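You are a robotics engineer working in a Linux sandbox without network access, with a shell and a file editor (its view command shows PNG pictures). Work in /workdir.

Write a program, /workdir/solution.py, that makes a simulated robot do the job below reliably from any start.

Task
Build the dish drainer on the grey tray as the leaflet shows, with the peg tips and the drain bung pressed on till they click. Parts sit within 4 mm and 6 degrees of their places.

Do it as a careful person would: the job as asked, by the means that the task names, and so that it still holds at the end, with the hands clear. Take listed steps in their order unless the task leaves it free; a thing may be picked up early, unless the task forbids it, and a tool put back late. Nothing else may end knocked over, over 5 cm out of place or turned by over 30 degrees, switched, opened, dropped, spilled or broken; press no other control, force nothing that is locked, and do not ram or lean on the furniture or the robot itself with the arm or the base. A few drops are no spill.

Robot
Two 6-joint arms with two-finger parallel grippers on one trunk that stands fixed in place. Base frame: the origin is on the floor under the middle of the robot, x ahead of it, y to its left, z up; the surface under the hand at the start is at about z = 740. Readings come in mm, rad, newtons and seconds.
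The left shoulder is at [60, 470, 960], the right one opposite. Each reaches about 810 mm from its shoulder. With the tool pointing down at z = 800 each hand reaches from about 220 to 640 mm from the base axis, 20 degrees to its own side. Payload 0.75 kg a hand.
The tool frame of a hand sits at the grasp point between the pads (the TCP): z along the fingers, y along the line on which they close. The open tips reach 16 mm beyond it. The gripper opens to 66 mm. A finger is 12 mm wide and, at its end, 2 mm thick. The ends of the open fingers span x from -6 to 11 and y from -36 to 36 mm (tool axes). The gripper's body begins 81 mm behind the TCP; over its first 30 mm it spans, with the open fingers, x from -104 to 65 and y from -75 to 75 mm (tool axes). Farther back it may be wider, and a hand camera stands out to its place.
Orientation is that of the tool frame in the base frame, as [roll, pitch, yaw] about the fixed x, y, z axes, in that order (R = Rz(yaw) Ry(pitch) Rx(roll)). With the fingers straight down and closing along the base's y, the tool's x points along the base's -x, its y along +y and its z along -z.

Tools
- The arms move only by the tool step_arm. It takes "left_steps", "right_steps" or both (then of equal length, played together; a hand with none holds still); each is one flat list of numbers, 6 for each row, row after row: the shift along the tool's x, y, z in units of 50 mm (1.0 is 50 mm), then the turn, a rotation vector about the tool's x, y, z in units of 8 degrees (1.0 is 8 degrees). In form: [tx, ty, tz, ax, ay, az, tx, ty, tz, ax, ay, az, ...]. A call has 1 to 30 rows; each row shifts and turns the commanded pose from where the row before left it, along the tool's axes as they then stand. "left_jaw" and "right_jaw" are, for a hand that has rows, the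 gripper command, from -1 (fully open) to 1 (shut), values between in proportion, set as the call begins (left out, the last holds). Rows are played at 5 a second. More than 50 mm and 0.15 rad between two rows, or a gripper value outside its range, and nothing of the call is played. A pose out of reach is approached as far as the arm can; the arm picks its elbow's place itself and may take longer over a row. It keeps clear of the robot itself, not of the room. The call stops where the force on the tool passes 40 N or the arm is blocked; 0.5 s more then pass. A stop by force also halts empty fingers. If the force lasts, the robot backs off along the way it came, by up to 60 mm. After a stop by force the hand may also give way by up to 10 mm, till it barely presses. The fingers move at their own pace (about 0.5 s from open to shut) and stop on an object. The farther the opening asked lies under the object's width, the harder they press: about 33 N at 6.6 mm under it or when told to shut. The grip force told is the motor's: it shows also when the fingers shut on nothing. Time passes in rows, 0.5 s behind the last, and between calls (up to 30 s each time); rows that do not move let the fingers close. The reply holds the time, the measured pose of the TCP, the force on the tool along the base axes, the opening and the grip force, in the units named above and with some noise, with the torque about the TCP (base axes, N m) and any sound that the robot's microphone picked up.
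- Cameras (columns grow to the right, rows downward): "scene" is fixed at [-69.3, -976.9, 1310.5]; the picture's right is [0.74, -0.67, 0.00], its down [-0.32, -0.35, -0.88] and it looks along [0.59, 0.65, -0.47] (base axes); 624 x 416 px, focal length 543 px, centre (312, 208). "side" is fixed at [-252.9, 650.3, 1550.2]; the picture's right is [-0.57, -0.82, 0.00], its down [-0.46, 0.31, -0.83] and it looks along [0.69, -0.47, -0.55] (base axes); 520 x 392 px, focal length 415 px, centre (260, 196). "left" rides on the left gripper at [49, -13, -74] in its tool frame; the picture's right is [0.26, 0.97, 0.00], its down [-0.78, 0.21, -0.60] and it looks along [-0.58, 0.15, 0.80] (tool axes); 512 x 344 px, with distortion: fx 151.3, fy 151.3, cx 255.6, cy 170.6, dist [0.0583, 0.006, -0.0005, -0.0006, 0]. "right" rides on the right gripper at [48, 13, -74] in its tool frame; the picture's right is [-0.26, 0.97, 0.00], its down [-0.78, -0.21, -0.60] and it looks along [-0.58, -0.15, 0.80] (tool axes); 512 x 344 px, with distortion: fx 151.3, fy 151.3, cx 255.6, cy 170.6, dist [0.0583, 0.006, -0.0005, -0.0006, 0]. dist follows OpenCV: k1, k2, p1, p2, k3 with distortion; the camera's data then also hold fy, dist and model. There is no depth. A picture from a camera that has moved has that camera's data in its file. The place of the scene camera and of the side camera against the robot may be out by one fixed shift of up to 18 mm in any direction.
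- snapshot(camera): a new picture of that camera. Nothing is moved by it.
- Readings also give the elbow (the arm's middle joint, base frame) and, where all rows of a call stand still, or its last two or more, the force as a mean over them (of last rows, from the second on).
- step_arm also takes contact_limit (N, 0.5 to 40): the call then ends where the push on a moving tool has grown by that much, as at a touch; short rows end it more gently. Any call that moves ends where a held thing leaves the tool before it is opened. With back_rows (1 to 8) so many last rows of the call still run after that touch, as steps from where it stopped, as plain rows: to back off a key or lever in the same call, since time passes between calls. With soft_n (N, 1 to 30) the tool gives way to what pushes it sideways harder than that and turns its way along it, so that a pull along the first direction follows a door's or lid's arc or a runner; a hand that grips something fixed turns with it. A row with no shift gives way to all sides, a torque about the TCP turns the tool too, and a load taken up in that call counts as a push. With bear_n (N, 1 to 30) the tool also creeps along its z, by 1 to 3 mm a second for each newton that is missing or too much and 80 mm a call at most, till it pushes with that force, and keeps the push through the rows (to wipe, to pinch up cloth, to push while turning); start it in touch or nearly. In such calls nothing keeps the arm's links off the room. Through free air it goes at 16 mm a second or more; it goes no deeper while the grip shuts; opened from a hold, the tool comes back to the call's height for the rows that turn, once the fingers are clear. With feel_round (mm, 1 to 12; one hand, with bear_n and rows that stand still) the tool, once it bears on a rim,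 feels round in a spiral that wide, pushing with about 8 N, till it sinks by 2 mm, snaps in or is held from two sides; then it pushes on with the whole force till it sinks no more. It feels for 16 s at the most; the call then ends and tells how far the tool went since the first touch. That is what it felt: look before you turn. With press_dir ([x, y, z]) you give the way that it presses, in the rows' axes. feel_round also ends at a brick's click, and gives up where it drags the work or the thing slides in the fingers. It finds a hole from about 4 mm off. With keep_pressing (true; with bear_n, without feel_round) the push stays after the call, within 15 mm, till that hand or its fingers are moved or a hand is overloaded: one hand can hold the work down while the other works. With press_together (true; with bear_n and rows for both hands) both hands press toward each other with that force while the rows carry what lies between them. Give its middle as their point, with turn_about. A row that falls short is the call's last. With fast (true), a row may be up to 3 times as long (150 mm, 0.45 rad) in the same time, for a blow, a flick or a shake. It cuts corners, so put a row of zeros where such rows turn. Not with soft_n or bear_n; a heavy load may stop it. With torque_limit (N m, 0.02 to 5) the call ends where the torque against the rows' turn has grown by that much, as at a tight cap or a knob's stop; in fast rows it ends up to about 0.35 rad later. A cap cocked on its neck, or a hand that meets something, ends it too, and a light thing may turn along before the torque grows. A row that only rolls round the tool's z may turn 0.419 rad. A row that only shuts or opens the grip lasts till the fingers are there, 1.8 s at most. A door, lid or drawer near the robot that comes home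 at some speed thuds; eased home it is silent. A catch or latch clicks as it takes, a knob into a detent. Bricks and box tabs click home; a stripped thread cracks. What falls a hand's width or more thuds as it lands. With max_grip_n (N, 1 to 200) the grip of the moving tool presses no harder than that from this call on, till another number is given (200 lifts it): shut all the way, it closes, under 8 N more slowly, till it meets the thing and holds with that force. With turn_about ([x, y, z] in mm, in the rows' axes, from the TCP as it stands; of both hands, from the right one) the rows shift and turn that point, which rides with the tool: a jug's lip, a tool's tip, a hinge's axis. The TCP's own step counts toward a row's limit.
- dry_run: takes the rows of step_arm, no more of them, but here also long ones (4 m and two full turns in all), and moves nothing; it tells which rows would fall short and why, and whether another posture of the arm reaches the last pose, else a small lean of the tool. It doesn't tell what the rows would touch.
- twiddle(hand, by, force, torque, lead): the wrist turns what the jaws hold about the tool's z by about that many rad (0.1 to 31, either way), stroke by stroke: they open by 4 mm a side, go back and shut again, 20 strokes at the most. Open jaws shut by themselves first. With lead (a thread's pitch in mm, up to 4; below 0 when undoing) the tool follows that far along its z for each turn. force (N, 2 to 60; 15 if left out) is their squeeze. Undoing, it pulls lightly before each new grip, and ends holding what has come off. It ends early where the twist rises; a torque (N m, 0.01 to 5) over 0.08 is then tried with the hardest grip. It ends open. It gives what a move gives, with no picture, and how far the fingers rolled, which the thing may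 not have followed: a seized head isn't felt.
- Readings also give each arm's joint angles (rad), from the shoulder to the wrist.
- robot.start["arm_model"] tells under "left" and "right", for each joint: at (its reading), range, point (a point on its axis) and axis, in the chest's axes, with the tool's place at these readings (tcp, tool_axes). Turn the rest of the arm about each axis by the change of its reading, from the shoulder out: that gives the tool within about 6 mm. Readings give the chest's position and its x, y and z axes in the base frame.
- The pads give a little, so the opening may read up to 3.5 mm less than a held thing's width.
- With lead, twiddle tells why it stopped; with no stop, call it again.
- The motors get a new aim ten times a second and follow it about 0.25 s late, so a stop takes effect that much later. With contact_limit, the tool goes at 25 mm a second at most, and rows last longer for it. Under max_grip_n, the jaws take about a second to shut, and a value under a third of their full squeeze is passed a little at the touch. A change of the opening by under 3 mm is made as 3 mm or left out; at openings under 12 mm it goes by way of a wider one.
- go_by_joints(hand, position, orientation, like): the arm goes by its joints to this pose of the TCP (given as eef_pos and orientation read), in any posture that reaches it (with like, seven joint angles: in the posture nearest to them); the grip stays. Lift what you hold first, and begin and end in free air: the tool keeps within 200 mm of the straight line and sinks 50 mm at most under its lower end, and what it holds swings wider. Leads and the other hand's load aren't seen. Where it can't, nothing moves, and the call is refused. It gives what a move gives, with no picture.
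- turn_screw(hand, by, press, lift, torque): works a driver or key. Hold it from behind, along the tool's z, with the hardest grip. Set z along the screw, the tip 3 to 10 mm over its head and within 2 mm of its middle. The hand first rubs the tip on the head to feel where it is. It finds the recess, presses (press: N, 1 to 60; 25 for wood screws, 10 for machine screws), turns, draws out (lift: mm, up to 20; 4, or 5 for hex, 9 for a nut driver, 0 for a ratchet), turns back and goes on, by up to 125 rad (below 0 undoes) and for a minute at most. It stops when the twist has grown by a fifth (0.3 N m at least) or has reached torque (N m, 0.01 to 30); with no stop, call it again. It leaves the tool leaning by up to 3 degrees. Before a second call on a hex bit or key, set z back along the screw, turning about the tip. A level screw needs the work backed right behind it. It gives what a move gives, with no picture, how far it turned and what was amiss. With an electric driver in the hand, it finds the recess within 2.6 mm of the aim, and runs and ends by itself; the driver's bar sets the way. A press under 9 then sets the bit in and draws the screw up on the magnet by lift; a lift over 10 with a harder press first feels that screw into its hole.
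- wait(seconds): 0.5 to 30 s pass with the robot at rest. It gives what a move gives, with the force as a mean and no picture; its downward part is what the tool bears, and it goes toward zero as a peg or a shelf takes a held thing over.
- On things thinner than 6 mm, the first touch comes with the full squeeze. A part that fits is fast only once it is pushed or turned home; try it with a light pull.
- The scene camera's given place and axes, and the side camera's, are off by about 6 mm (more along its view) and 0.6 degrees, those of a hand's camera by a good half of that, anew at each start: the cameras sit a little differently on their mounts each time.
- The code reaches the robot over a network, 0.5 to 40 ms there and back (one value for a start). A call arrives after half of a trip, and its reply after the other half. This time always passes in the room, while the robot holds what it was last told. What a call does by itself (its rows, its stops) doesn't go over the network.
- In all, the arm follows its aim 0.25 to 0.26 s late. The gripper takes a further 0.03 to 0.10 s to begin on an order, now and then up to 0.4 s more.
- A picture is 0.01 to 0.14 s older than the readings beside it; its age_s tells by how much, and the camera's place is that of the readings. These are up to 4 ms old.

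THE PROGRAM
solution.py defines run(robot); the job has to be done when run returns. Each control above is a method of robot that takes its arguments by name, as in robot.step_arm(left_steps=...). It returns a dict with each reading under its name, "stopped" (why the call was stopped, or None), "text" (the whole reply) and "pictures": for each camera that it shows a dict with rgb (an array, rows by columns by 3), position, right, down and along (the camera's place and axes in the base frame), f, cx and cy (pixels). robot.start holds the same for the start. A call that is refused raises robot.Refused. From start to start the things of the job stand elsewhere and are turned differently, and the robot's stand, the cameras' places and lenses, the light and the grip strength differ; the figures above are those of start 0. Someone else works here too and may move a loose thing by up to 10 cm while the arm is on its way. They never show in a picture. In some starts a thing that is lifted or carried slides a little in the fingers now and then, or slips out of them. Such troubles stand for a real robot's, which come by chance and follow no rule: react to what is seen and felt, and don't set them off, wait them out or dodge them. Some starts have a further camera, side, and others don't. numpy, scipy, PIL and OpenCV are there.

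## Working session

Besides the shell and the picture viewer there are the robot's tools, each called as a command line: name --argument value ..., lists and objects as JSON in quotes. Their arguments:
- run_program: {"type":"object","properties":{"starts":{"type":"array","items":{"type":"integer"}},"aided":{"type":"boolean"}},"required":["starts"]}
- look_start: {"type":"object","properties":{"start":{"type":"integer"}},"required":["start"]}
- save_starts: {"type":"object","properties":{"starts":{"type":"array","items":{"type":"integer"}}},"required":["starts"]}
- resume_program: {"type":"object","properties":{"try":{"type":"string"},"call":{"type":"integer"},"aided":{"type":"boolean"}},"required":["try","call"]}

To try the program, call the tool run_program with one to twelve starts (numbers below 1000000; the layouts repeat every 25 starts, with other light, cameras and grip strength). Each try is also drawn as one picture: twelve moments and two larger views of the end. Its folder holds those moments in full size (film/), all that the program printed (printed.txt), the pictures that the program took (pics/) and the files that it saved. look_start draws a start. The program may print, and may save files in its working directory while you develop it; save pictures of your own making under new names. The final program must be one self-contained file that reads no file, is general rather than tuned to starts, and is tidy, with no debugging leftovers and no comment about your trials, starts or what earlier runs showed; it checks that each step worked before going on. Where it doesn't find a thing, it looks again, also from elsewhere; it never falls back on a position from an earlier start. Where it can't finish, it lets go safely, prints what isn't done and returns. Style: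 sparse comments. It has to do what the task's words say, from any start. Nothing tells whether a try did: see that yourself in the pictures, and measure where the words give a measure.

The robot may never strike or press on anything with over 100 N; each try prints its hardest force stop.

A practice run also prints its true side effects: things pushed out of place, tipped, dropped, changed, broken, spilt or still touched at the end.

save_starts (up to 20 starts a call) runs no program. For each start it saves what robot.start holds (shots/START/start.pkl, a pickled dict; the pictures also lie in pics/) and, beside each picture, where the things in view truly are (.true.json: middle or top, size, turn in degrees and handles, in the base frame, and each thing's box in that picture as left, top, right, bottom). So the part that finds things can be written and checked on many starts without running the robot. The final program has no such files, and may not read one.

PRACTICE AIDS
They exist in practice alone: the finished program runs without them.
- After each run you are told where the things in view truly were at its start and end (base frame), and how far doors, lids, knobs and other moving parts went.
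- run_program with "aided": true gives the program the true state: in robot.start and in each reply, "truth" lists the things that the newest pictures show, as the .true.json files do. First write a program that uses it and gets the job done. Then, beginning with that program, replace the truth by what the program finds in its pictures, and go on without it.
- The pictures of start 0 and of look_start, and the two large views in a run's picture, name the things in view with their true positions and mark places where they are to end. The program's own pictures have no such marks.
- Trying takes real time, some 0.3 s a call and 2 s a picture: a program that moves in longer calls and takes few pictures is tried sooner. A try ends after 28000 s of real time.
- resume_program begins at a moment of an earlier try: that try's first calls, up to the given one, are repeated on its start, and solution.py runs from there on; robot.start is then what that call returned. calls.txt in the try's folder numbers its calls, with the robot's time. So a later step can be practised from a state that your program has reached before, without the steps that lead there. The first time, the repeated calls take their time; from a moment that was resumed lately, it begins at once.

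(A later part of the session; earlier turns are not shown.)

```bash
cd /workdir; sed -n 1,250p dev/src/k_job.py
```

```text
FEELERS = np.array([(0, 0), (0, 0)] + [(np.cos(k * FULL / 6), np.sin(k * FULL / 6)) for k in (0, 3, 1, 4, 5, 2)])
DEPTHS, FINE_DEPTHS = np.array([2.5, 5.5, 9, 14, 20, 28, 38, 48, 58]), np.array([-0.5, 1, 2.5, 4.5, 8, 14])
TRIES = 10


class Fitting:
    """Lowers what an arm holds into a seat, which it enters by the given travel."""

    def __init__(self, world, arm, seat, travel, on=()):
        self.world, self.arm, self.thing, self.seat, self.travel, self.clicks = world, arm, arm.held, seat, travel, world.clicks
        self.snaps, self.viewer, self.pegs = self.thing.kind in SNAPPING and travel > 0, None, [t for t in on if t.kind == 'peg']
        self.wiry = self.thing.kind == 'hoop' and travel > 0  # the lightest touch turns a wire in the fingers
        self.turn = inv(seat()) @ world.offers(arm, self.thing, seat(), travel + 12, [present_grip(arm)])[1][0] @ self.thing.local

    def tool(self, height, aside=(0, 0), lean=(0, 0, 0)):
        """The tool's pose that has the thing's foot so far over its seat."""
        T = pose((*aside, height)) @ self.seat() @ self.turn
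        T = spin(lean, T[:3, 3]) @ T @ inv(self.thing.local)
        if strain(self.arm, T) >= NEVER and self.miss()[2] > self.travel:
            raise Setback(f'the {self.thing.kind} is held badly')
        return T

    def miss(self):
        return self.thing.T[:3, 3] - self.seat()[:3, 3]

    def engaged(self):
        """If the thing has got far enough into the seat."""
        return self.miss()[2] < (0.86 * self.travel if self.snaps else np.clip(self.travel - 6, 6, 11))

    def watch(self):
        world = self.world
        self.thing.loosen(CREEP / 4)
        world.watch(self.arm, *[world.tray] * (self.travel > 0), self.thing)
        unseen = self.wiry and world.amiss(self.thing, 0.55)
        self.viewer = self.viewer or unseen and world.call_viewer(self.arm)
        if self.viewer:
            world.look(self.viewer, world.tray, self.thing)
        if unseen and self.viewer:
            world.look(self.arm, self.thing)
        if unseen and world.amiss(self.thing, 0.55):
            self.arm.setbacks += 1
            raise Setback(f'the {self.thing.kind} does not show where it should')
        for peg in self.pegs:
            if world.amiss(peg, 0.38, 18):
                peg.lost = True
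                raise Setback('the peg is not where it was')
        if self.travel and slippage(self.arm) >= BADLY:
            raise Setback(f'the {self.thing.kind} is held badly')

    def jostled(self):
        """Enters in the map that a touch may have shifted the thing and what it touched."""
        self.thing.loosen(TWIST if self.wiry else CREEP)
        self.world.tray.loosen([0.5, 0.5, 0, 0, 0, 0.003])
        for peg in self.pegs:
            peg.loosen([0, 0, 0, 0.015, 0.015, 0])

    def hover(self, aside, lean=(0, 0, 0)):
        """Comes to rest just over the seat's mouth."""
        T = self.tool(self.travel + 5, aside, lean)
        self.arm.settle(T, EZ * 6)
        if self.arm.T[2, 3] > T[2, 3] + 4.5 and self.arm.force[2] > 16:
            self.arm.setbacks += 1
            raise Setback('something is in the way')
        self.watch()
        for _ in range(4):
            self.arm.settle(self.tool(self.travel + 2.5 + 0.5 * self.wiry + 6 * norm(lean), aside, lean), EZ * 6)
            if norm(self.miss()[:2] - aside) < (0.45 if self.travel else 3):
                break

    def sink(self, depths, aside, lean=(0, 0, 0), slack=2.2):
        """Goes down by steps till the thing stays behind."""
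        for height in self.travel - depths:
            before = self.miss()[2]
            if height < before - 0.5:
                self.world.checked(self.arm, self.arm.advance(self.tool(height, aside, lean)))
                stuck = self.wiry or self.miss()[2] > min(self.travel - 1.5, before - 1)
                if stuck and self.miss()[2] > height + (1.5 + 0.13 * (self.travel - height) if self.wiry else slack):
                    break

    def hook(self, number):
        """Dips the edge of a leaning foot into the hole, draws it against the hole's wall and rights it there."""
        arm, travel, scene, hand = self.arm, self.travel, self.world.scene(self.arm), hand_solid(self.arm.grip.opening)
        ways = about(2, np.arange(8) * FULL / 8)[:, :3, 0]
        tools = [spin(np.cross(EZ, way) * 10 * DEG, self.seat()[:3, 3] + EZ * travel) @ self.tool(travel) for way in ways]
        costs = np.array([strain(arm, T) + crowding(scene.gap(hand, T) - 4) for T in tools])
        way = ways[np.argmin(costs + min(number, 2) * self.world.random.random(8))]
        lean, short = np.cross(EZ, way) * 10 * DEG, -2.3 * way[:2]
        self.world.glide(arm, self.tool(travel + 11, short, lean))
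        self.hover(short, lean)
        self.sink(np.array([0.5, 2, 3.5]), short, lean, 1.2)
        touch, mouth, shares = self.miss()[2], self.thing.T[:3, 3], np.r_[np.linspace(0, 1, 8), 1]
        for poses, drags in (([self.tool(touch - 1.5 * s, short * (1 - s), lean) for s in shares], shares),
                             ([self.tool(touch - 1.5 - 4 * s, (0, 0), lean * (1 - s)) for s in shares], 1 - shares ** 2)):
            self.world.checked(arm, arm.bear_along(poses, np.outer(drags[1:], 2.4 * way) - 1.5 * EZ, mouth))
        arm.turning = np.sign(arm.links.solve(self.tool(travel - 8)) - arm.links.solve(self.tool(travel - 4)))

    def lower(self):
        """Tries gently, and a little aside each time, till the thing is in."""
        world, travel = self.world, self.travel
        world.come_over(self.arm, self.tool(travel + 12))
        world.travel(self.arm, self.tool(travel + 12))
        self.thing.loosen(CREEP)
        if self.snaps:
            self.viewer = world.call_viewer(self.arm)
        self.watch()
        if self.snaps:
            self.arm.anchor(self.tool(travel + 8))
            world.jaws(self.arm, 0)
            self.thing.loosen([0.5, 0.2, 1, 0.01, 0.02, 0.01])
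        bearing = np.arctan2(*(self.arm.camera.T - self.thing.T)[1::-1, 3]) + 0.5 * self.arm.misses
        asides = (1.6 + 1.1 * (self.arm.misses % 2)) * FEELERS[:None if travel else 2] @ about(2, bearing)[:2, :2].T
        self.arm.misses += 1
        for number, aside in enumerate(asides):
            if number == 2 and not self.viewer:
                world.glide(self.arm, self.tool(travel + 12), 5)
                self.viewer = world.call_viewer(self.arm)
                self.thing.loosen(np.divide(SLIDE, 3) * bool(self.viewer))
                self.watch()
            if self.thing.kind == 'peg':
                self.hook(number)
                aside = (0, 0)
            else:
                self.hover(aside)
            self.sink(np.r_[FINE_DEPTHS if self.wiry else DEPTHS[DEPTHS < travel - 2], travel + 0.5], aside)
            self.jostled()
            if self.engaged() and (self.press() if self.snaps else not travel or self.stands()):
                return
            if self.miss()[2] < travel - 4:
                world.glide(self.arm, self.tool(travel + 6), 5)
        raise Setback(f'the {self.thing.kind} did not go in')

    def stands(self):
        """Looks if the thing is really in, and has not given way in the fingers instead."""
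        world, thing, before = self.world, self.thing, quality([self.thing])
        world.look(self.arm, world.tray, thing)
        shift, turn = offset(self.seat() @ nearest_turn(thing, self.seat()) @ pose(thing.shape.middle), thing.T @ pose(thing.shape.middle))
        return not world.amiss(thing, max(0.55 * before, 0.55 * self.wiry)) and self.engaged() and norm(shift[:2]) < 3.5 and norm(turn) < 6 * DEG

    def press(self):
        """Presses straight down, harder and harder, unless the thing only stands on the rim; tells if it clicked."""
        world, arm, T, drift, heights = self.world, self.arm, self.tool(0), np.zeros(3), []
        for force in range(6, 31, 4):
            arm.advance(pose(-drift) @ raised(T, arm.T[2, 3] - T[2, 3] - 1), arm.push_for(-EZ * force, self.thing.T[:3, 3]))
            drift += (arm.T - T)[:3, 3] * [0.6, 0.6, 0]
            heights.append(self.miss()[2])
            on_rim = heights[0] > 7.5 or force == 14 and heights[-1] > max(heights[0] - 0.7, 5)
            if world.clicks > self.clicks or on_rim or heights[-1] < -4 or arm.force[2] > 33:
                break
        arm.anchor(raised(T, self.miss()[2]))
        self.jostled()
        if world.clicks == self.clicks and not on_rim:
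            world.glide(arm, self.tool(self.travel + 12), 5)
            self.thing.loosen(SLIDE)
            raise Setback(f'the {self.thing.kind} did not click')
        return world.clicks > self.clicks


class Builder(Mover):
    """The steps of the leaflet."""

    def __init__(self, robot):
        super().__init__(robot)
        self.steps, self.missing, self.clicked, self.failures = [], set(), set(), collections.Counter()

    def list_steps(self):
        """Each step has a kind of part, its seat on the tray, how far it goes in, and the steps that it rests on."""
        def steps(kind, seats, travel, on=()):
            seats = sorted(seats, key=lambda T: -norm(carry(self.tray.T, T[:3, 3]) - self.right.links.shoulder))
            return [SimpleNamespace(kind=kind, seat=T, travel=travel, on=list(on), part=None, tries=0) for T in seats]

        rails = steps('hoop rail', pose(HOOP_RAIL_SEATS), 17)
        peg_rail = steps('peg rail', [pose(PEG_RAIL_SEAT)], 17)
        hoops = steps('hoop', [pose(HOOP_RAIL_SEATS.mean(0) + EX * x, EZ * np.pi / 2) for x in HOOP_HOLES], 22, rails)
        pegs = steps('peg', [pose(PEG_RAIL_SEAT + EX * x) for x in PEG_HOLES], 24, peg_rail)
        tips = [steps('tip', [raised(peg.seat, 106.5)], 11.5, [peg])[0] for peg in pegs]
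        bung = steps('bung', [pose(BUNG_SEAT)], 8.3)
        cup = steps('cup', [pose(CUP_SEAT)], 13)
        return rails + peg_rail + hoops + pegs + tips + bung + cup + steps('strainer', [raised(cup[0].seat, 4)], 68, cup)

    def seat(self, step):
        """Where a step's part has to go, by where the parts under it really sit."""
        T = self.tray.T @ step.seat
        moves = [under.part.T @ inv(self.tray.T @ under.seat @ nearest_turn(under.part, self.tray.T @ under.seat)) for under in step.on]
        if step.kind == 'hoop':
            feet = [carry(move, carry(self.tray.T, np.array([step.seat[0, 3], under.seat[1, 3], 25])))
                    for move, under in zip(moves, step.on)]
            across = unit((feet[0] - feet[1]) * [1, 1, 0])
            return from_axes(np.r_[np.mean(feet, 0)[:2], T[2, 3]], across * np.sign(across @ T[:3, 0]),
                             np.cross(EZ, across) * np.sign(across @ T[:3, 0]), EZ)
        mouth = T[:3, 3] + EZ * step.travel
        return pose(carry(moves[0], mouth) - mouth) @ T if moves else T

    def sits(self, step, part):
        """If the part is in its place."""
        T = self.seat(step) @ nearest_turn(part, self.seat(step))
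        shift = middle(part) - carry(T, part.shape.middle)
        axes = [2] if len(TURNS[part.kind]) > 2 else [0, 2]
        return norm(shift) < 4 and all(part.T[:3, i] @ T[:3, i] > np.cos(6 * DEG) for i in axes)

    def pin(self, step, part):
        """Enters in the map that the part is in the step's seat, with the play that it has there."""
        T, parent = self.seat(step), step.on[0].part if len(step.on) == 1 else self.tray
        local = inv(parent.T) @ T @ nearest_turn(part, T)
        tilt = 0.002 if 'rail' in part.kind else 0.025 if part.kind in ('hoop', 'peg') else 0.012
        part.attach(parent, local, [0.3, 0.3, 0.8 if part.kind in SNAPPING else 0.2, tilt, tilt, 0.003], local[:3, 3])

    def watch(self, arm, *unsure):
        """Looks, and gives up the attempt if something is not where the map has it."""
        self.look(arm, *unsure)
        for thing in unsure:
            thing.lost = thing.parent not in self.arms and self.amiss(thing, 0.55)
        for thing in self.sought() + [t for t in unsure if t.lost]:
            raise Setback(f'the {thing.kind} is not where it was')

    def sought(self):
        """The lost things, the biggest first; low ones wait till the hands are empty, since a load blocks the view."""
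        lost = [t for t in self.things if t.lost and t not in self.missing]
        busy = any(arm.held for arm in self.arms)
        return sorted((t for t in lost if not (busy and t.kind in SNAPPING)), key=lambda t: -t.shape.size)

    def come_over(self, arm, T, opening=None):
        """Stops well above a pose, to see that the way down is free."""
        self.make_room(arm, T[:3, 3])
        if norm(arm.T[:3, 3] - T[:3, 3]) > 70:
            above = arm.links.tool(arm.nearest(raised(T, 55)))
            if strain(arm, above) < NEVER and self.scene(arm).gap(loaded(arm, opening or arm.width), above) > 8:
                self.travel(arm, above, opening)
                self.watch(arm, *filter(None, [arm.held]))

    def close_on(self, arm, thing, grip, relative):
        """Brings the open hand from close by to its pose relative to the thing, and shuts it."""
        for _ in range(2):
            self.watch(arm, thing)
            shift, _ = offset(arm.T, thing.T @ relative @ BACK)
            if norm(shift) < 4:
                break
            self.glide(arm, thing.T @ relative @ BACK)
        self.glide(arm, thing.T @ relative @ pose(-EZ * 12))
        self.look(arm, thing)
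        arm.settle(thing.T @ relative, -arm.T[:3, 2] * 10)
        if norm(offset(arm.T, thing.T @ relative)[0]) > 1.5 and norm(arm.force) < 20:
            arm.settle(thing.T @ relative, -arm.T[:3, 2] * 6)
        if norm(offset(arm.T, thing.T @ relative)[0]) > (4.5 if thing.kind in SNAPPING else 9):
            raise Setback(f'the hand cannot get at the {thing.kind}')
        arm.anchor(thing.T @ relative)
        self.jaws(arm, 0, SQUEEZE.get(thing.kind, 200))
        if not 0.4 * grip.width < arm.width < grip.width + 4:
            self.jaws(arm, grip.opening)
            thing.lost, thing.level = thing.parent not in self.arms, 1
            raise Setback(f'the grip missed the {thing.kind}')
```

```bash
cd /workdir; sed -n 250,481p dev/src/k_job.py; cat dev/r7.py; cat dev/r4.py; cat dev/exp/e4.py
```

```text
            raise Setback(f'the grip missed the {thing.kind}')

    def grasp(self, thing, plan):
        arm, relative = plan.arm, inv(thing.T) @ plan.tool
        self.worn[arm, id(plan.grip)] += 1
        self.come_over(arm, thing.T @ relative @ BACK, plan.grip.opening)
        self.travel(arm, thing.T @ relative @ BACK, plan.grip.opening)
        thing.loosen([1, 1, 0.5, 0.005, 0.005, 0.01])
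        self.close_on(arm, thing, plan.grip, relative)

    def slide_tray(self, plan):
        arm, tray = plan.arm, self.tray
        self.grasp(tray, plan)
        T = arm.T
        arm.follow(arm.line(T, plan.move @ T, 4), rest=3)
        self.jaws(arm, plan.grip.opening)
        shift, turn = offset(T, arm.T)
        tray.local = inv(self.mat.T) @ pose(shift * [1, 1, 0]) @ spin(turn * EZ, T[:3, 3]) @ tray.T
        tray.loosen([3, 3, 0, 0, 0, 0.04])
        self.glide(arm, arm.T @ BACK)
        self.watch(arm, tray)

    def fetch(self, thing, plan):
        arm = plan.arm
        self.grasp(thing, plan)
        T, under = arm.T, self.family([self.tray]) if self.over_tray(middle(thing)) else [self.holder] * (thing.parent is self.holder)
        self.take_up(arm, thing, plan.grip)
        self.glide(arm, raised(T, 32), 8)
        self.look(arm, thing)
        if any(t.lost for t in under):
            self.glide(arm, T, 5)
            self.release(arm)
            raise Setback(f'the {thing.kind} is caught')

    def hand_over(self, thing, plan):
        giver, taker, passing = plan.arm, plan.passing.taker, plan.passing
        relative = nearest_turn(thing, giver.T @ inv(plan.grip.T)).T @ plan.grip.T @ inv(passing.giving) @ passing.taking
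        self.worn[taker, id(passing.grip)] += 1.5
        self.make_room(giver, passing.giving[:3, 3])
        self.travel(giver, passing.giving)
        thing.loosen(CREEP)
        self.look(giver, thing)
        if self.whim and thing.kind == 'hoop' and self.call_viewer(giver):
            self.look(taker, thing)
        self.travel(taker, thing.T @ relative @ BACK, passing.grip.opening)
        giver.anchor()
        self.close_on(taker, thing, passing.grip, relative)
        self.jaws(giver, plan.grip.opening)
        giver.held = None
        self.take_up(taker, thing, passing.grip)
        self.glide(giver, giver.T @ BACK)
        self.look(taker, thing)
        self.park(giver)

    def release(self, arm):
        self.jaws(arm, arm.grip.opening)
        self.let_go(arm)

    def lay_down(self, arm, T, rest):
        """Lets go of what the hand holds at a pose, from which it comes to rest in another."""
        thing = arm.held
        Fitting(self, arm, lambda: T, 0).lower()
        self.release(arm)
        thing.local = inv(self.mat.T) @ rest @ inv(T) @ thing.T
        self.glide(arm, arm.T @ BACK)
        self.watch(arm, thing)

    def unload(self, arm):
        """Lays what the hand holds on a free spot of the mat, leaning as it does."""
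        thing, body = arm.held, loaded(arm, arm.grip.opening)
        spots, room = self.spots(thing)
        self.back_off(arm)
        spots = spots[np.argsort(norm(spots - middle(thing)) - 10 * room.clip(max=30))[:40]]
        for yaw, spot in itertools.product((0, 45, -45, 90, -90), spots):
            T = pose(spot - middle(thing)) @ spin(EZ * yaw * DEG, middle(thing)) @ arm.T
            T = raised(T, spot[2] + 3 - (carry(T, body.probes[:, :3])[:, 2] - body.probes[:, 3]).min())
            if max(strain(arm, T), strain(arm, raised(T, 40))) < NEVER and self.scene(arm).gap(body, T) > 2:
                self.make_room(arm, spot)
                self.travel(arm, raised(T, 40))
                self.glide(arm, T, 6)
                self.release(arm)
                thing.lost = True
                return self.glide(arm, raised(arm.T, 40))
        raise Setback(f'no room to lay the {thing.kind} down')

    def fit_in(self, arm, thing, step):
        fitting = Fitting(self, arm, lambda: self.seat(step), step.travel, [under.part for under in step.on])
        fitting.lower()
        if fitting.snaps:
            self.clicked.add(thing)
        short = fitting.miss()[2] > 3.5
        self.release(arm)
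        self.pin(step, thing)
        self.tray.loosen([0.5, 0.5, 0, 0, 0, 0.003])
        self.glide(arm, arm.T @ BACK)
        self.look(arm, self.tray)
        if not fitting.snaps and (short or self.amiss(thing, 0.55) or not self.sits(step, thing)):
            self.recheck(step, thing)

    def recheck(self, step, part):
        """Looks from two more sides if a part is in its seat; if not, it is lost."""
        part.lost = True
        views = self.views_of(middle(part), 45 + 0.45 * part.shape.size, 2, self.tray)
        self.pin(step, part)
        results = []
        for view in views:
            self.refit(view, part, [1, 1, 1, 0.04, 0.04, 0.01])
            results.append(copy.copy(part))
        part.lost = quality(results) < 0.5 or not self.sits(step, part)

    def free(self, kind):
        return [t for t in self.parts(kind) if not t.lost and all(t is not step.part for step in self.steps)]

    def attempt(self, step):
        """Gets a part to the step's seat, by as many stages as it takes."""
        for arm in self.arms:
            if arm.held and (arm.held.kind != step.kind or arm.setbacks > 2):
                self.unload(arm)
        free = [arm.held for arm in self.arms if arm.held] or sorted(self.free(step.kind), key=lambda t: (
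            not self.sits(step, t), self.failures[t] > 3, not self.over_tray(middle(t)), t.parent is self.holder,
            self.failures[t], not may_roll(t), t.T[1, 3]))
        haul = free and free[0].parent not in self.arms and self.haul(free[0], lambda: self.seat(step), step.travel + 12)
        if haul:
            self.slide_tray(haul)
        for _ in range(6):
            thing, plan = next(((t, plan) for t in free for plan in [self.plan(t, self.seat(step), step.travel + 12)] if plan), (None, None))
            if plan is None:
                self.missing -= set(self.parts(step.kind))
                step.tries += not free
                for t in free:
                    if t.parent in self.arms:
                        self.unload(t.parent)
                    t.lost = True
                raise Setback(f'no {step.kind} can be brought there')
            free = [thing]
            self.failures[thing] += 1
            if plan.arm.held is not thing:
                self.fetch(thing, plan)
            if hasattr(plan, 'passing'):
                self.hand_over(thing, plan)
            elif hasattr(plan, 'stop'):
                self.lay_down(plan.arm, plan.stop, plan.rest)
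            else:
                return self.fit_in(plan.arm, thing, step)

    def recover(self):
        """Finds what was lost. Less is asked of a thing that shows poorly in this light."""
        for thing in self.sought():
            before = middle(thing)
            if not self.locate(thing):
                self.missing.add(thing)
            if thing.lost or norm(middle(thing) - before) < 3:
                thing.level = max(0.85 * thing.level, 0.6)

    def review(self):
        """Notes which steps are done, and returns those that are not."""
        for step in self.steps:
            if step.part and (step.part.lost or step.part.parent in [self.mat, *self.arms]):
                step.part = None
            for part in self.free(step.kind) if not step.part and all(under.part for under in step.on) else ():
                if part.parent not in self.arms and self.sits(step, part) and (part in self.clicked or step.kind not in SNAPPING):
                    step.part = part
                    if part.parent is self.mat:
                        self.pin(step, part)
        return [step for step in self.steps if not step.part]

    def inspect(self):
        """Looks the drainer over once more; a part that does not show in its place is sought."""
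        results = {step.part: [] for step in self.steps}

        def look():
            self.look(self.right, self.tray)
            for part in results:
                results[part].append(copy.copy(part))

        point = middle(self.tray) + EZ * 60
        bearing = np.arctan2(*(point - self.right.links.shoulder)[1::-1]) / DEG
        self.tour(self.right, [hand_pose(point, bearing + turn, 22, bearing + turn) @ pose((-28, 0, -150)) for turn in (-40, 0, 40)], look)
        for step in self.steps:
            shots = results[step.part]
            if step.part not in self.clicked and quality(shots) < 0.45 and sum(shot.shown for shot in shots) > 25:
                self.recheck(step, step.part)

    def build(self):
        """Does the steps in their order, each till it is done or has failed too often."""
        self.survey()
        self.recover()
        self.steps, inspected, shaken = self.list_steps(), False, False
        self.sockets += [(step.kind, self.tray, step.seat) for step in self.steps if step.kind in SLENDER]
        for _ in range(TRIES * len(self.steps)):
            try:
                for arm in self.arms if shaken else ():
                    arm.setbacks += 1
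                    self.back_off(arm)
                shaken = False
                self.recover()
                pending = self.review()
                if pending and pending[0].tries < TRIES:
                    self.whim, inspected = min(pending[0].tries, 3), False
                    if not pending[0].tries:
                        self.worn.clear()
                    pending[0].tries += 1
                    if self.tray.lost:
                        self.missing.discard(self.tray)
                    else:
                        self.attempt(pending[0])
                elif pending or inspected:
                    break
                else:
                    self.inspect()
                    inspected = True
            except (Setback, ValueError, self.robot.Refused):
                shaken = True

    def finish(self):
        """Frees the hands and takes them away."""
        for arm in self.arms:
            for action in (self.back_off, self.unload, self.unload, self.park, self.back_off, self.park):
                if arm.held or action != self.unload:
                    with contextlib.suppress(Setback, self.robot.Refused):
                        action(arm)


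def run(robot):
    builder = Builder(robot)
    try:
        builder.build()
    except Exception as error:
        print(f'Stopped: {error}')
    builder.finish()
    pending = [step.kind for step in builder.review()] if builder.steps else ['all steps']
    print('Not done: ' + ', '.join(pending) if pending else 'The drainer is built.')
from r4 import *
ALL=[(run,f[0]) for run in sorted(glob.glob('runs/020_start*')) for f in finds(run) if f[3]==7]
ALL=[a for a in ALL if a not in [('runs/020_start206',k) for k in (230,262,295,375)]+[('runs/020_start223',338),('runs/020_start205',364),('runs/020_start205',409)]]
if len(sys.argv)>2: ALL=[('runs/'+a.split(':')[0].replace('_','_start'),int(a.split(':')[1])) for a in sys.argv[2:]]
for run,n in ALL[int(sys.argv[1])::2]:
    w,t,V,T0,(c,tilt)=case(run,n); t0=time.time(); p=middle(t)
    m=Wires(V,w.known([t]),placed('table',w.mat.T)); T,s=m.seek(np.r_[p[:2]-190,740],np.r_[p[:2]+190,880],w.random); S=m.settled(T,w.random)
    print(run[-3:],n,f'{time.time()-t0:.0f}s {s:.2f} old {m.support(T0):.2f}',(carry(T,t.shape.middle)-c).round(),(carry(S,t.shape.middle)-c).round(1),f'tilt {np.arccos(T[2,2])/DEG:.0f} {np.arccos(S[2,2])/DEG:.0f} true {tilt}',carry(T,t.shape.middle).round(),flush=True)
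from redo import *
from r1 import views2
os.chdir('/workdir')
def finds(run):
    s,log,L=load(run); out=[]; truth=[]
    for l in log:
        if l[0]=='call' and l[4].get('pictures'): truth=(truth+[l[4].get('truth') or []])[-7:]
        if l[0]=='note' and l[2]=='find' and l[3]=='hoop': out.append((l[1],l[4],l[6],l[7],[t for tt in truth[::-1] for t in tt if 'hoop' in t['name'] and 'rail' not in t['name']]))
    return out
def case(run,n):
    n,i,T,count,H=[f for f in finds(run) if f[0]==n][0]; L=load(run)[2]
    w=world_at(run,n); t=w.things[i]; t.lost=True; w.handled={'hoop'}
    for a in w.arms: a.held=None
    t.attach(w.mat,inv(w.mat.T)@t.T,[1]*6); ns=[k for k in L if k<=n][-count:]
    w.sockets=[('hoop',w.holder,S) for S in HOOP_SLOTS]
    C=np.array([h['centre'] for h in H]); K=np.array([middle(k) for k in w.known([t]) if k.kind=='hoop'])
    D=K[:,None]-C; j=norm(D).argmin(1); off=np.median(D[np.arange(len(K)),j],0); off[2]=0
    free=[h for h in H if norm(K-off-h['centre']).min()>7]
    return w,t,views2(run,ns,w),T,(np.array(free[0]['centre'])+off,free[0]['tilt']) if free else (np.zeros(3),0)
if __name__=='__main__':
    ims=[]
    for a in sys.argv[1:]:
        r,n=a.split(':'); w,t,V,T,(c,tilt)=case('runs/'+r.replace('_','_start'),int(n)); print(a,c.round(),tilt)
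        rods=Solid(k for k in w.known([t]) if not k.shape.hulls)
        for v in V[:7]:
            im=v.rgb.copy(); room=elbow_room(v,rods); im[room==0]=im[room==0]*[.8,.6,1]
            u=v.project(carry(inv(v.camera.T),c)); u=np.clip(u.astype(int),70,v.size-71); im=cv2.resize(im[u[1]-70:u[1]+70,u[0]-70:u[0]+70],None,fx=2,fy=2,interpolation=cv2.INTER_CUBIC); ims.append(im)
    sheet(ims,7,'dev/v/a.png')
Tap.most,Tap.wall=24,2150
DROP={}; RNG=np.random.default_rng(int(time.time()*1000)%100000)
_follow=Arm.follow
def follow(a,path,*x,**k):
    t=a.held
    if t is not None and t.kind in SLENDER and sys._getframe(1).f_code.co_name in('travel','glide'):
        if t not in DROP: DROP[t]=RNG.uniform(40,130) if RNG.random()<.4 else RNG.uniform(130,700)
        P=np.vstack([a.T[:3,3],a.links.tool(np.array(path))[:,:3,3]]); d=np.cumsum(norm(np.diff(P,axis=0)))
        if d[-1]>DROP[t]:
            i=int(np.searchsorted(d,DROP[t])); DROP[t]=1e9
            _follow(a,path[:i+1],rest=0); a.play(a.aim[None],20); r=a.play(a.aim[None],0); a.world.trace('drop',t.kind,a.world.things.index(t),middle(t)); return r
        DROP[t]-=d[-1]
    return _follow(a,path,*x,**k)
Arm.follow=follow
@after(Wires,'seek')
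def _(s,r,*a): TAP[0].note('wires',r[1],r[0],len(s.views))
TAP=[]; _init=Tap.__init__
Tap.__init__=lambda s,r:(TAP.append(s),_init(s,r))[1]
@after(Planner,'plan')
def _(s,r,t,*a):
    if t.kind=='tip': raise Stop
```

```bash
cd /workdir; sed -n 1,200p dev/src/i_plan.py
```

```text
PLAY = 13.0
BACK = pose(-EZ * 45)
BADLY, NEVER = 25, 1e3
CRUISE_Z = 850
WAYS = [(pose([EZ * up, -EZ * back]), wanted, most) for up, back, wanted, most in (
    (0, 0, 5, NEVER), (0, 20, 7, NEVER), (20, 0, 10, NEVER), (0, 45, 12, NEVER), (60, 0, 18, 4), (50, 45, 18, 4))]


@functools.lru_cache(None)
def hand_solid(opening):
    return Solid(hand_parts(opening))


def blindness(arm, kind, grip):
    """How far out, in mm, the foot of a thing that is held so may still be after a look."""
    marks, mount, pinch = SHAPES[kind].marks, arm.camera.local, EZ * grip.depth
    back = inv(grip.T @ mount)
    seen, pixels, normals, weight, _ = arm.lens.trace(marks, back)
    weight *= ~hidden(0 * EZ, seen, hand_parts(grip.width, inv(mount), 2)[1:] + [placed(kind, back, -0.3)])
    push = arm.lens.pushes(seen, pixels, normals) @ mount[:3, :3].T
    rows = np.hstack([push, cross(carry(mount, seen) - pinch, push)])
    rows -= weight @ rows / (weight.sum() + 3)
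    cov = inv(np.diag(1 / np.square([2, 0.5, 2, 0.04, 0.06, 0.04])) + rows.T * weight @ rows / 1.6 ** 2)
    feet = carry(inv(grip.T), marks[marks[:, 2] < 1, :3][::4]) - pinch
    moves = [grip.T[:2, :3] @ np.hstack([np.eye(3), cross(np.eye(3), foot).T]) for foot in feet]
    return np.sqrt(max(np.trace(move @ cov @ move.T) for move in moves))


def clumsiness(arm, kind, grip):
    """The cost of a grip for fitting a thing: its foot has to be seen, and a push must not turn it in the fingers."""
    if 'rail' in kind:
        return 0
    lever = norm(carry(grip.T, EZ * grip.depth)[:2])
    eye = (grip.T @ arm.camera.local)[:3, 3]
    blind = min(12 * max(blindness(arm, kind, grip) - 1.25, 0) ** 2, 30)
    if kind == 'hoop':  # best seen from high over the near leg and a little aside; from far aside the legs mirror the rail
        blind += 0.22 * max(abs(eye[0]) - 70, 0) + 0.15 * np.clip(150 - eye[2], 0, 70)
        blind += 5 * max(1 - abs(eye[1]) / 26, 0) + min(70 * max(abs(eye[1]) / max(eye[2], 1) - 0.27, 0), 15)
    return blind + (lever / 22) ** 2 + 8 * max(0.8 - unit(eye)[2], 0) * (kind in SNAPPING)


def slippage(arm):
    """The cost of how far the held thing has slid and turned in the fingers."""
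    thing, pinch = arm.held, pose(EZ * arm.grip.depth)
    point = inv(thing.local) @ pinch
    shift, turn = offset(arm.grip.T @ pinch, point)
    by_the_top = thing.kind in SNAPPING and point[2, 3] > thing.shape.marks[:, 2].max()
    return ((norm(shift) / 6) ** 2 + (norm(turn) / 0.15) ** 2) * ('rail' not in thing.kind) + BADLY * by_the_top


@functools.lru_cache(None)
def usual_clumsiness(arm, kind):
    return [clumsiness(arm, kind, grip) for grip in GRIPS[kind]]


def make_grips(kind, depth, spots, rolls, leans, plays=(PLAY,)):
    """Ways to pinch a thing. A spot is a point, the axis round which the hand may roll, the width there and a cost."""
    grips, body = [], Solid([placed(kind, pose())])
    for (point, axis, width, cost), roll, lean, play in itertools.product(spots, rolls, leans, plays):
        T = pose(point, np.multiply(axis, roll * DEG)) @ pose(turn=EY * lean * DEG) @ DOWN @ pose(-EZ * depth)
        opening = min(width + play, OPEN)
        if min(body.gap(hand_solid(opening), T @ pose(-EZ * back)) for back in (0, 15)) > 1.5 and body.gap(hand_solid(width), T) > -1:
            slant = min(abs(lean), 180 - abs(lean))
            cost += (PLAY - play) / 3 + (slant / (45 if kind in SNAPPING else 60)) ** 2 + max(lean, 0) / 60 * (lean < 90) + (kind == 'hoop') * (roll / 35) ** 2
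            grips.append(SimpleNamespace(T=T, width=width, opening=opening, cost=cost, depth=depth))
    return grips


def round_grips(kind, depth, *spots):
    return make_grips(kind, depth, [(EZ * z, EX, width, cost) for z, width, cost in spots], [0], range(-165, 181, 15),
                      (PLAY, PLAY / 2) if kind in SNAPPING else (PLAY,))


def rail_grips(kind, width, height):
    return [grip for depth, cost in ((9, 0), (13, 1), (17.5, 2.5)) for grip in make_grips(
        kind, depth, [((x, 0, height / 2), EX, width, cost + (x / 45) ** 2) for x in (0, -30, 30, -60, 60)],
        (0, 90, 180, 270), range(-45, 46, 15))]


def hoop_grips():
    """The hand may roll round a straight part of the wire; on a bend the pads would twist the hoop into their own plane."""
    bar = [((x, 0, 88), EX, 6, abs(x) / 18) for x in (0, -18, 18, 9)]
    bends = [((41.2 * side, 0, 81.2), unit(EX - EZ * side), 6, 1.5) for side in (1, -1)]
    legs, shins = ([((48 * side, 0, z), EZ, 6, cost) for side in (1, -1)] for z, cost in ((56, 1.5), (25, 3)))
    return [grip for depth, spots, rolls, leans in (
        (7, bar[:3], range(-60, 61, 20), range(-75, 76, 15)), (7, bar[2:], (-50, -40, -30, -20, 20, 30, 40, 50), (-23, -8)),
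        (7, bar[::2] + bar[3:], (-50, -30, 30, 50), (-15, 0)), (7, bends, [0], range(-75, 76, 10)),
        (7, legs, range(-60, 61, 15), (-75, -60, -45, -35, -25, 25, 35, 45, 60, 75)),
        (14.8, bar[:3] + bends + legs + shins, (-90, 90), range(-45, 46, 15)),
        (12, bar[:3], (-110, -70, 70, 110), (-30, 0, 30))) for grip in make_grips('hoop', depth, spots, rolls, leans)]


GRIPS = {'hoop rail': rail_grips('hoop rail', 22, 22), 'peg rail': rail_grips('peg rail', 26, 24), 'hoop': hoop_grips(),
         'peg': round_grips('peg', 9, (102, 12, 0.8), (72, 12, 0.4), (44, 12, 0)) + round_grips('peg', 12, (85, 12, 3), (50, 12, 3)),
         'tip': round_grips('tip', 11, (8, 20, 0), (11, 20, 0.6)), 'bung': round_grips('bung', 11.5, (17.5, 12, 0), (7, 24, 3)),
         'cup': round_grips('cup', 8, (56, 56, 0), (40, 56, 0.3)), 'strainer': round_grips('strainer', 11, (84, 16, 0)),
         'tray': make_grips('tray', 12, [((x, y, 12), EX, 4, abs(x) / 100) for x in range(-130, 131, 52) for y in (-108, 108)], [0], (-25, 0, 25))}
TURNS = {kind: pose(turn=EZ * np.linspace(0, FULL, 24 if kind in ROUND + ('peg',) else 2, endpoint=False)[:, None]) for kind in GRIPS}
MEETINGS = pose(np.array(list(itertools.product((340, 420), (-50, 0, 50), (950, 1010))))[np.arange(900) % 12],
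                Rotation.random(900, random_state=1).as_rotvec())
MAT_SPOTS = np.array([(x, y, 0.0) for x in range(-215, 40, 35) for y in range(-700, 100, 35)])
HOLDER_SPOTS = np.array([(-87, y, 22.0) for y in (-70, 0, 70)])
QUARTERS = about(2, np.arange(4) * np.pi / 2)
STOPS = {kind: [(T, T) for T in QUARTERS[:1 + ('rail' in kind)] @ ways[0][0]] for kind, ways in RESTS.items()}  # as let go, as it then lies
for snapping in SNAPPING:
    STOPS[snapping] += [(T, T) for T in QUARTERS @ RESTS[snapping][-1][0]] + [(T, pose()) for T in QUARTERS @ lying(snapping, EX * 30 * DEG)]
STANDPOINTS = np.array([(bearing, slope, distance, bearing + turn, lean) for bearing, slope, distance, turn, lean in itertools.product(
    range(0, 360, 20), (12, 26, 40), (140, 180, 230, 290), (-25, 0, 25), (25, 45, 65)) if 55 < slope + lean < 95])
SIGHTS = np.array([hand_pose(0 * EZ, 0, 90 - slope, bearing)[:3, 2] * distance for bearing, slope, distance, _, _ in STANDPOINTS])
GAZES = np.array([hand_pose(0 * EZ, yaw, lean, yaw) for _, _, _, yaw, lean in STANDPOINTS])


def nearest_turn(thing, T):
    """The turn about its own axis that leaves a thing as it is and brings pose T nearest to its pose."""
    yaw = np.arctan2(*(inv(T) @ thing.T)[1::-1, 0])
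    return pose(turn=EZ * (yaw if len(TURNS[thing.kind]) > 2 else np.pi * np.round(yaw / np.pi)))


def strain(arm, tools):
    """How awkward tool poses are for an arm; NEVER if it cannot take them."""
    links = arm.links
    q = links.solve(tools)
    reach = norm(tools[..., :3, 3] - tools[..., :3, 2] * links.palm - links.shoulder)
    spare = np.minimum(q - links.low, links.high - q).min(-1)
    cost = (np.maximum(reach - 520, 0) / 60) ** 2 + (np.maximum(0.55 - spare, 0) / 0.35) ** 2 + 0.1 * q[..., 3] ** 2 + 0.04 * q[..., 5] ** 2
    cost += (np.maximum(reach - 585, 0) / 6) ** 2 + (np.maximum(0.22 - spare, 0) / 0.05) ** 2
    return np.where((reach < 597) & (spare > 0.1), cost, NEVER)


def loaded(arm, opening):
    return Solid(hand_parts(opening) + ([placed(arm.held.kind, arm.held.local)] if arm.held else []))


def present_grip(arm):
    return SimpleNamespace(**{**vars(arm.grip), 'T': inv(arm.held.local)})


def crowding(gap, wanted=5, most=NEVER):
    return most if gap < 1.2 else 1.25 * max(1 - gap / wanted, 0) ** 2


def raised(T, height):
    return pose(EZ * height) @ T


class Planner(World):
    """Finds grips, hand-overs and routes that keep clear of everything."""

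    def __init__(self, robot):
        super().__init__(robot)
        self.whim, self.worn = 0, collections.Counter()  # added costs, so that a failed plan is not made again

    def scene(self, arm=None, without=()):
        """All that the arm could touch; with no arm, all but the hands and their loads."""
        loads = [a.held for a in self.arms if arm in (a, None)]
        things = [t for t in self.things if t.margin < 0 and t not in loads and t not in without and not t.lost]
        hands = [part for other in self.arms if arm not in (other, None) for part in other.parts()]
        return Solid(things + hands + [placed('room', self.mat.T), placed('stand', pose())])

    def offers(self, arm, thing, T, rise, grips=None, besides=0):
        """For each grip on the thing at pose T: what it costs the arm, besides other costs, and the tool's best pose."""
        grips, scene = grips or GRIPS[thing.kind], self.scene(without=[thing])
        tools = T @ TURNS[thing.kind] @ np.array([grip.T for grip in grips])[:, None]
        awkward = np.max([strain(arm, t) for t in (tools, tools @ BACK, raised(tools, rise))], 0) + NEVER * (tools[..., 2, 2] > -0.2)
        awkward += np.reshape(besides, (-1, 1))
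        costs, best = np.full(len(grips), NEVER), tools[:, 0].copy()
        light = Solid(t for t in self.known([thing]) if t.parent is self.mat and t.kind in ROUND and norm(middle(t) - T[:3, 3]) < 120)
        for i, grip in enumerate(grips):
            for j in np.argsort(awkward[i]):
                tool, cost = tools[i, j], awkward[i, j]
                if cost >= costs[i]:
                    break
                for way, wanted, most in WAYS:
                    if cost < costs[i]:
                        cost += crowding(scene.gap(hand_solid(grip.opening), way[0] @ tool @ way[1]), wanted, most)
                if cost < costs[i] and len(light.probes):
                    ways = ((grip.opening, 20), (grip.opening, 0), (grip.width, 0))
                    cost += 7 * crowding(min(light.gap(hand_solid(opening), tool @ pose(-EZ * back)) for opening, back in ways), 10, 1.25)
                if cost < costs[i]:
                    costs[i], best[i] = cost, tool
        return costs + [grip.cost + self.worn[arm, id(grip)] for grip in grips] + self.whim * self.random.random(len(grips)), best

    def passes(self, kind, giver, holds, giving, taking):
        """Yields hand-overs, cheapest pairs of grips first: cost, the giver's grip's number, and how the thing is passed."""
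        grips, turns, scene = GRIPS[kind], TURNS[kind][::1 + (len(TURNS[kind]) > 2)], self.scene()
        taker = self.other(giver)
        mine, theirs = np.argsort(giving)[:min((giving < NEVER).sum(), 140)], np.argsort(taking)[:min((taking < NEVER).sum(), 60)]
        if not len(mine) or not len(theirs):
            return
        between = inv(np.array([holds[i].T for i in mine]))[:, None, None] @ turns @ np.array([grips[k].T for k in theirs])[:, None]
        costs = giving[mine, None, None] + taking[theirs, None] + 2 * np.maximum(between[..., 2, 2] + 0.3, 0) ** 2
        costs += NEVER * (between[..., 2, 2] > 0.5)
        for flat in np.argsort(costs, axis=None)[:min((costs < NEVER).sum(), 3000)]:
            at = np.unravel_index(flat, costs.shape)
            i, k = mine[at[0]], theirs[at[1]]
            gap = hand_solid(holds[i].opening).gap(hand_solid(grips[k].opening), between[at])
            if gap < 3:
                continue
            first = MEETINGS @ pose(-between[at][:3, 3] / 2)
            second = first @ between[at]
```

```bash
cd /workdir; sed -n 200,354p dev/src/i_plan.py; cat dev/src/g_solid.py; cat dev/d1.py
```

```text
            second = first @ between[at]
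            awkward = sum(np.maximum(strain(arm, t), strain(arm, t @ BACK)) for arm, t in ((giver, first), (taker, second)))
            awkward += 0.5 * (1 - (first @ inv(holds[i].T))[:, 2, 2])
            for j in np.argsort(awkward)[:min((awkward < NEVER).sum(), 4)]:
                load = Solid(hand_parts(OPEN) + [placed(kind, inv(holds[i].T))])
                if min(scene.gap(load, first[j]), scene.gap(hand_solid(OPEN), second[j])) > 25:
                    passing = SimpleNamespace(taker=taker, grip=grips[k], giving=first[j], taking=second[j])
                    yield costs[at] + awkward[j] + max(14 - gap, 0) ** 2 / 60, i, passing
                    break

    def plan(self, thing, goal, rise):
        """The cheapest way to get the thing to the goal: who takes it how, and a first hand-over or stop if needed."""
        setting = {arm: self.offers(arm, thing, goal, rise, None, usual_clumsiness(arm, thing.kind))[0] for arm in self.arms}
        holder = next((arm for arm in self.arms if arm.held is thing), None)
        starts = [SimpleNamespace(arm=holder, grips=[present_grip(holder)], costs=np.zeros(1), tools=[holder.T])] if holder else [
            SimpleNamespace(arm=arm, grips=GRIPS[thing.kind], costs=costs, tools=tools)
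            for arm in self.arms for costs, tools in [self.offers(arm, thing, thing.T, 30)] if costs.min() < NEVER]
        best = SimpleNamespace(cost=NEVER)
        for enough, ways in ((0, self.straight), (5, self.passed), (9, self.relayed), (20, self.passed_twice), (40, self.cleared)):
            for start in starts if best.cost > enough else ():
                for cost, i, more in ways(thing, start, goal, rise, setting):
                    if cost < best.cost:
                        best = SimpleNamespace(cost=cost, arm=start.arm, grip=start.grips[i], tool=start.tools[i], **more)
        return best if best.cost < NEVER else None

    def straight(self, thing, start, goal, rise, setting):
        arm, onward = start.arm, setting[start.arm]
        if arm.held:
            worry = clumsiness(arm, thing.kind, arm.grip) + 12 * arm.misses + (slippage(arm) if slippage(arm) < BADLY else NEVER)
            onward = self.offers(arm, thing, goal, rise, start.grips, worry)[0]
        yield (start.costs + onward).min(), np.argmin(start.costs + onward), {}

    def passed(self, thing, start, goal, rise, setting):
        other = self.other(start.arm)
        if thing.kind not in ('tip', 'bung'):
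            for cost, i, passing in itertools.islice(self.passes(thing.kind, start.arm, start.grips, start.costs, setting[other]), 20):
                yield cost + 3, i, dict(passing=passing)

    def passed_twice(self, thing, start, goal, rise, setting):
        own = np.array([grip.cost for grip in GRIPS[thing.kind]])
        if thing.kind not in ('tip', 'bung'):
            for cost, i, passing in itertools.islice(self.passes(thing.kind, start.arm, start.grips, start.costs, own), 12):
                for back in itertools.islice(self.passes(thing.kind, passing.taker, [passing.grip], np.zeros(1), setting[start.arm]), 1):
                    yield cost + back[0] + 6, i, dict(passing=passing)

    def spots(self, thing):
        """Places on the mat and on the packing block, and the room that the thing would have round it at each."""
        low, high = carry(self.mat.T, MAT_SPOTS), carry(self.holder.T, HOLDER_SPOTS)
        others = Solid(self.known([thing]))
        room = np.r_[others.distance(low + EZ * 3), Solid(self.known([thing, self.holder])).distance(high + EZ * 3)]
        spots = np.vstack([low, high])
        return spots, np.minimum(room, 0.7 * others.distance(spots + EZ * 75)) - norm(np.ptp(thing.shape.probes[:, :2], axis=0)) / 2

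    def free_stops(self, thing, arms, stops):
        """Yields for each spot, the best for these arms first, those of the stops there that are clear of all else."""
        spots, room = self.spots(thing)
        far = np.max([norm(spots - arm.links.shoulder) for arm in arms], 0).clip(480) - room.clip(max=60) + 150 * (room < 25)
        others, body = Solid(self.known([thing]) + [placed('stand', pose())]), Solid([placed(thing.kind, pose())])
        for j in np.argsort(far):
            bearing = np.arctan2(*(spots[j] - arms[-1].links.shoulder)[1::-1]) if thing.kind in ROUND else 0
            free = [(T, rest) for T, rest in pose(spots[j], EZ * bearing) @ np.array(stops)
                    if room[j] > 25 or (others.gap(body, T) > 15 and self.on_mat(carry(T, body.probes[:, :3])).min() > 0)]
            if free:
                yield free

    def relayed(self, thing, start, goal, rise, setting):
        """Ways that lay the thing down at a free spot, from where either arm goes on."""
        for taker in [arm for arm in self.arms if setting[arm].min() < NEVER and thing.kind not in ('hoop', 'peg')]:
            for T, rest in sum(itertools.islice(self.free_stops(thing, [start.arm, taker], STOPS[thing.kind]), 3), []):
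                costs = self.offers(start.arm, thing, T, 30, start.grips, start.costs)[0]
                if costs.min() < NEVER:
                    onward = self.offers(taker, thing, rest, 30, None, setting[taker])[0]
                    yield costs.min() + onward.min() + 4 + 3 * (T != rest).any(), np.argmin(costs), dict(stop=T, rest=rest)

    def cleared(self, thing, start, goal, rise, setting):
        """Ways that only get the thing out into the open, and as upright as can be."""
        stops = [(T, T) for rest, _ in RESTS[thing.kind] for T in about(2, np.arange(6) * FULL / 6) @ rest]
        for T, _ in sum(itertools.islice(self.free_stops(thing, [start.arm], stops), 2 * (min(map(min, setting.values())) < NEVER)), []):
            costs = self.offers(start.arm, thing, T, 30, start.grips, start.costs)[0]
            yield costs.min() + 40 - 5 * T[2, 2], np.argmin(costs), dict(stop=T, rest=T)

    def hardship(self, thing, goal, rise):
        """The least that it costs either arm to hold the thing at the goal."""
        return min(self.offers(arm, thing, goal, rise)[0].min() for arm in self.arms)

    def haul(self, thing, seat, rise):
        """A way to slide the tray, within a little of its place, that makes a seat on it much easier to reach, or None."""
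        tray, local, load = self.tray, self.tray.local, self.family([self.tray])
        others, best = Solid(self.known(load) + [placed('stand', pose())]), SimpleNamespace(cost=min(self.hardship(thing, seat(), rise), 50) - 2)
        for arm in self.arms if best.cost > 6 else ():
            costs, tools = self.offers(arm, tray, tray.T, 30)
            way = unit((arm.links.shoulder - seat()[:3, 3]) * [1, 1, 0])
            for far, turn in itertools.product((0, 20, 34), range(-20, 21, 10)):
                move = pose(way * far) @ self.tray_place @ pose(turn=EZ * turn * DEG) @ inv(tray.T)
                hauling = costs + strain(arm, move @ tools)
                i = np.argmin(hauling)
                body = Solid(load + hand_parts(OPEN / 2, tools[i]))
                if hauling[i] < NEVER and min(others.gap(body, blend(pose(), move, share)) for share in (0.5, 1)) > min(others.gap(body, pose()) - 1, 10):
                    tray.local = inv(self.mat.T) @ move @ tray.T
                    cost = self.hardship(thing, seat(), rise) + (hauling[i] + far / 20 + abs(turn) / 8) / 4
                    tray.local = local
                    if cost < best.cost:
                        best = SimpleNamespace(cost=cost, arm=arm, grip=GRIPS['tray'][i], tool=tools[i], move=move)
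        return best if hasattr(best, 'arm') else None

    def side_view(self, arm):
        """The pose from which the other hand best sees the foot of what the arm holds move along the arm's own line of sight."""
        viewer, thing, scene = self.other(arm), arm.held, self.scene()
        point, holding = carry(thing.T, EZ * 8), Solid(arm.parts() + [thing])
        across = unit(np.cross(thing.T[:3, 2], point - arm.camera.T[:3, 3]))
        blind = np.cross(across, thing.T[:3, 2])
        tools = pose(point - SIGHTS) @ GAZES @ pose(-viewer.camera.local[:3, 3])
        awkward, hope = 0.4 * strain(viewer, tools), (dot(SIGHTS, SIGHTS) / 150 / (np.abs(SIGHTS @ across) + 1)) ** 2
        least, best, view = 14, None, copy.copy(viewer.lens)
        for i in np.argsort(awkward + hope)[:300]:
            if awkward[i] + hope[i] < least and min(scene.gap(hand_solid(OPEN), tools[i]), holding.gap(hand_solid(OPEN), tools[i]) - 12) > 22:
                view.camera, view.blockers = SimpleNamespace(T=tools[i] @ viewer.camera.local), arm.parts(4) + hand_parts(OPEN, tools[i], 3)[1:]
                marks = self.visible(view, [thing])[thing]
                seen, pixels, normals, weight, _ = view.trace(marks, inv(view.camera.T) @ thing.T)
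                weight *= (marks[:, 2] < 40) * (view.pushes(seen, pixels, normals) @ (blind @ view.camera.T[:3, :3])) ** 2
                shows = weight.sum() if thing.kind in ROUND + ('peg',) else 2 * min(weight @ (marks[:, 0] * side > 0) for side in (1, -1))
                cost = awkward[i] + hope[i] + 3 / (shows + 0.01)
                if cost < least:
                    least, best = cost, tools[i]
        return best

    def route(self, arm, goal, opening, care):
        """Joint angles that lead the hand and its load to the goal's, clear of the scene, or None."""
        body, scene, links = loaded(arm, opening), self.scene(arm), arm.links
        ends = links.tool(np.array([arm.q, goal]))
        room = [min(scene.gap(body, T), 25) for T in ends]

        def lowest(tools):
            return (carry(tools, body.probes[:, :3])[..., 2] - body.probes[:, 3]).min(-1)

        def clear(path):
            tools = links.tool(np.array(path))
            away = norm(tools[:, :3, 3] - ends[:, None, :3, 3])
            aside = norm(tools[:, :2, 3] - ends[:, None, :2, 3])
            high = lowest(tools) > np.minimum((lowest(ends)[:, None] + 0.7 * care * aside - 25).min(0), CRUISE_Z)
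            needed = np.minimum((np.array(room)[:, None] + 0.2 * care * (away - 25).clip(0) - 3).min(0), 6 + 16 * care)
            return high.all() and all(scene.gap(body, T) > least for T, least in zip(tools, needed))

        def stops(T, q):
            vias = [(up + back, arm.nearest(raised(T, up) @ pose(-EZ * back)))
                    for up, back in ((50, 0), (40, 50), (100, 0), (90, 70), (160, 30), (140, 120), (230, 100))]
            vias += [(200 + 500 * lift, q - np.eye(6)[1] * lift) for lift in (0.2, 0.45)]
            return [(0, q)] + [(cost, via) for cost, via in vias if strain(arm, links.tool(via)) < NEVER and clear(arm.swing(q, via, 15))]

        if clear(arm.swing(arm.q, goal, 15)):
            return arm.swing(arm.q, goal)
        pairs = itertools.product(stops(ends[0], arm.q), stops(ends[1], goal))
        for (_, a), (_, b) in sorted(pairs, key=lambda pair: pair[0][0] + pair[1][0])[1:]:
            if clear(arm.swing(a, b, 15)):
                return [q for start, end in ((arm.q, a), (a, b), (b, goal)) if start is not end for q in arm.swing(start, end)]
class Solid:
    """Some placed shapes as one body, for telling how far it is from others."""

    def __init__(self, things):
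        rods, planes, probes = [np.zeros((0, 7))], [], [np.zeros((0, 4))]
        for thing in things:
            T, shape = thing.T, thing.shape
            rods.append(np.c_[carry(T, shape.rods[:, :3]), carry(T, shape.rods[:, 3:6]), shape.rods[:, 6]])
            planes += [hull @ inv(T) for hull in shape.hulls]
            probes.append(np.c_[carry(T, shape.probes[:, :3]), shape.probes[:, 3]])
        rods, self.probes = np.vstack(rods), np.vstack(probes).astype(np.float32)
        self.centres, self.radii = ((rods[:, :3] + rods[:, 3:6]) / 2).astype(np.float32), rods[:, 6].astype(np.float32)
        self.halves, self.axes = norm(rods[:, :3] - self.centres).astype(np.float32), unit(rods[:, :3] - self.centres).astype(np.float32)
        self.planes = np.vstack(planes + [[0, 0, 0, 999]]).astype(np.float32)
        self.firsts = np.cumsum([0] + [len(hull) for hull in planes])

    def distance(self, points):
        points = points.astype(np.float32)
        result = np.maximum.reduceat(self.planes[:, :3] @ points.T + self.planes[:, 3:], self.firsts).min(0)
        if len(self.radii):
            along = points @ self.axes.T - dot(self.centres, self.axes)
            square = dot(points, points)[:, None] - 2 * points @ self.centres.T + dot(self.centres, self.centres) - along ** 2
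            result = np.minimum(result, np.maximum(np.sqrt(np.abs(square)) - self.radii, np.abs(along) - self.halves).min(1))
        return result

    def gap(self, other, T):
        """The distance to another solid that is carried by T."""
        theirs, ours = carry(T, other.probes[:, :3]), self.probes
        ours = ours[((ours[:, :3] > theirs.min(0) - 30) & (ours[:, :3] < theirs.max(0) + 30)).all(1)]
        return min((self.distance(theirs) - other.probes[:, 3]).min(),
                   (other.distance(carry(inv(T), ours[:, :3])) - ours[:, 3]).min(initial=99))
from ov import *
for run in sorted(glob.glob(f'runs/{sys.argv[1]}_start*')):
    if len(sys.argv)>2 and run.split('start')[1] not in sys.argv[2:]: continue
    s,log=pickle.load(open(run+'/log.pkl','rb')); print(run); truth=[]; on=False; cpu=0
    for l in log:
        if l[0]=='call' and l[4].get('pictures'): truth=(truth+[l[4].get('truth') or []])[-7:]
        if l[0]!='note': continue
        if l[2]=='look': cpu=l[4]['cpu']
        if l[2]=='drop': on=True; print(l[1],'DROP',l[4],l[5].round(),f'cpu {cpu:.0f}')
        elif l[2]=='wires': sup=l[3]
        elif l[2]=='find' and on:
            c=carry(l[6],SHAPES[l[3]].middle); H=[t for tt in truth[::-1] for t in tt if l[3] in t['name']]
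            t=min(H,key=lambda t:norm(c-t['centre'])) if H else None
            print(' ',l[1],'find',l[3],l[4],f'{l[5]:.2f} s{sup:.2f} v{l[7]}',c.round(),f'tilt {np.arccos(l[6][2,2])/DEG:.0f} nz {abs(l[6][2,1]):.2f}',*(['err',(c-t['centre']).round(),t['tilt']] if t else []))
        elif l[2]=='plan' and on: print(' ',l[1],'plan',l[3],l[4]['arm'],f"{l[4]['cost']:.0f}",l[4]['tool'][:3,3].round(),'pass'*('passing' in l[4]),'stop'*('stop' in l[4]))
        elif l[2] in('setback','error') and on and 'slipped' not in l[3]: print(' ',l[1],'!!',l[3])
        elif l[2]=='released' and on: print(' ',l[1],'released')
```

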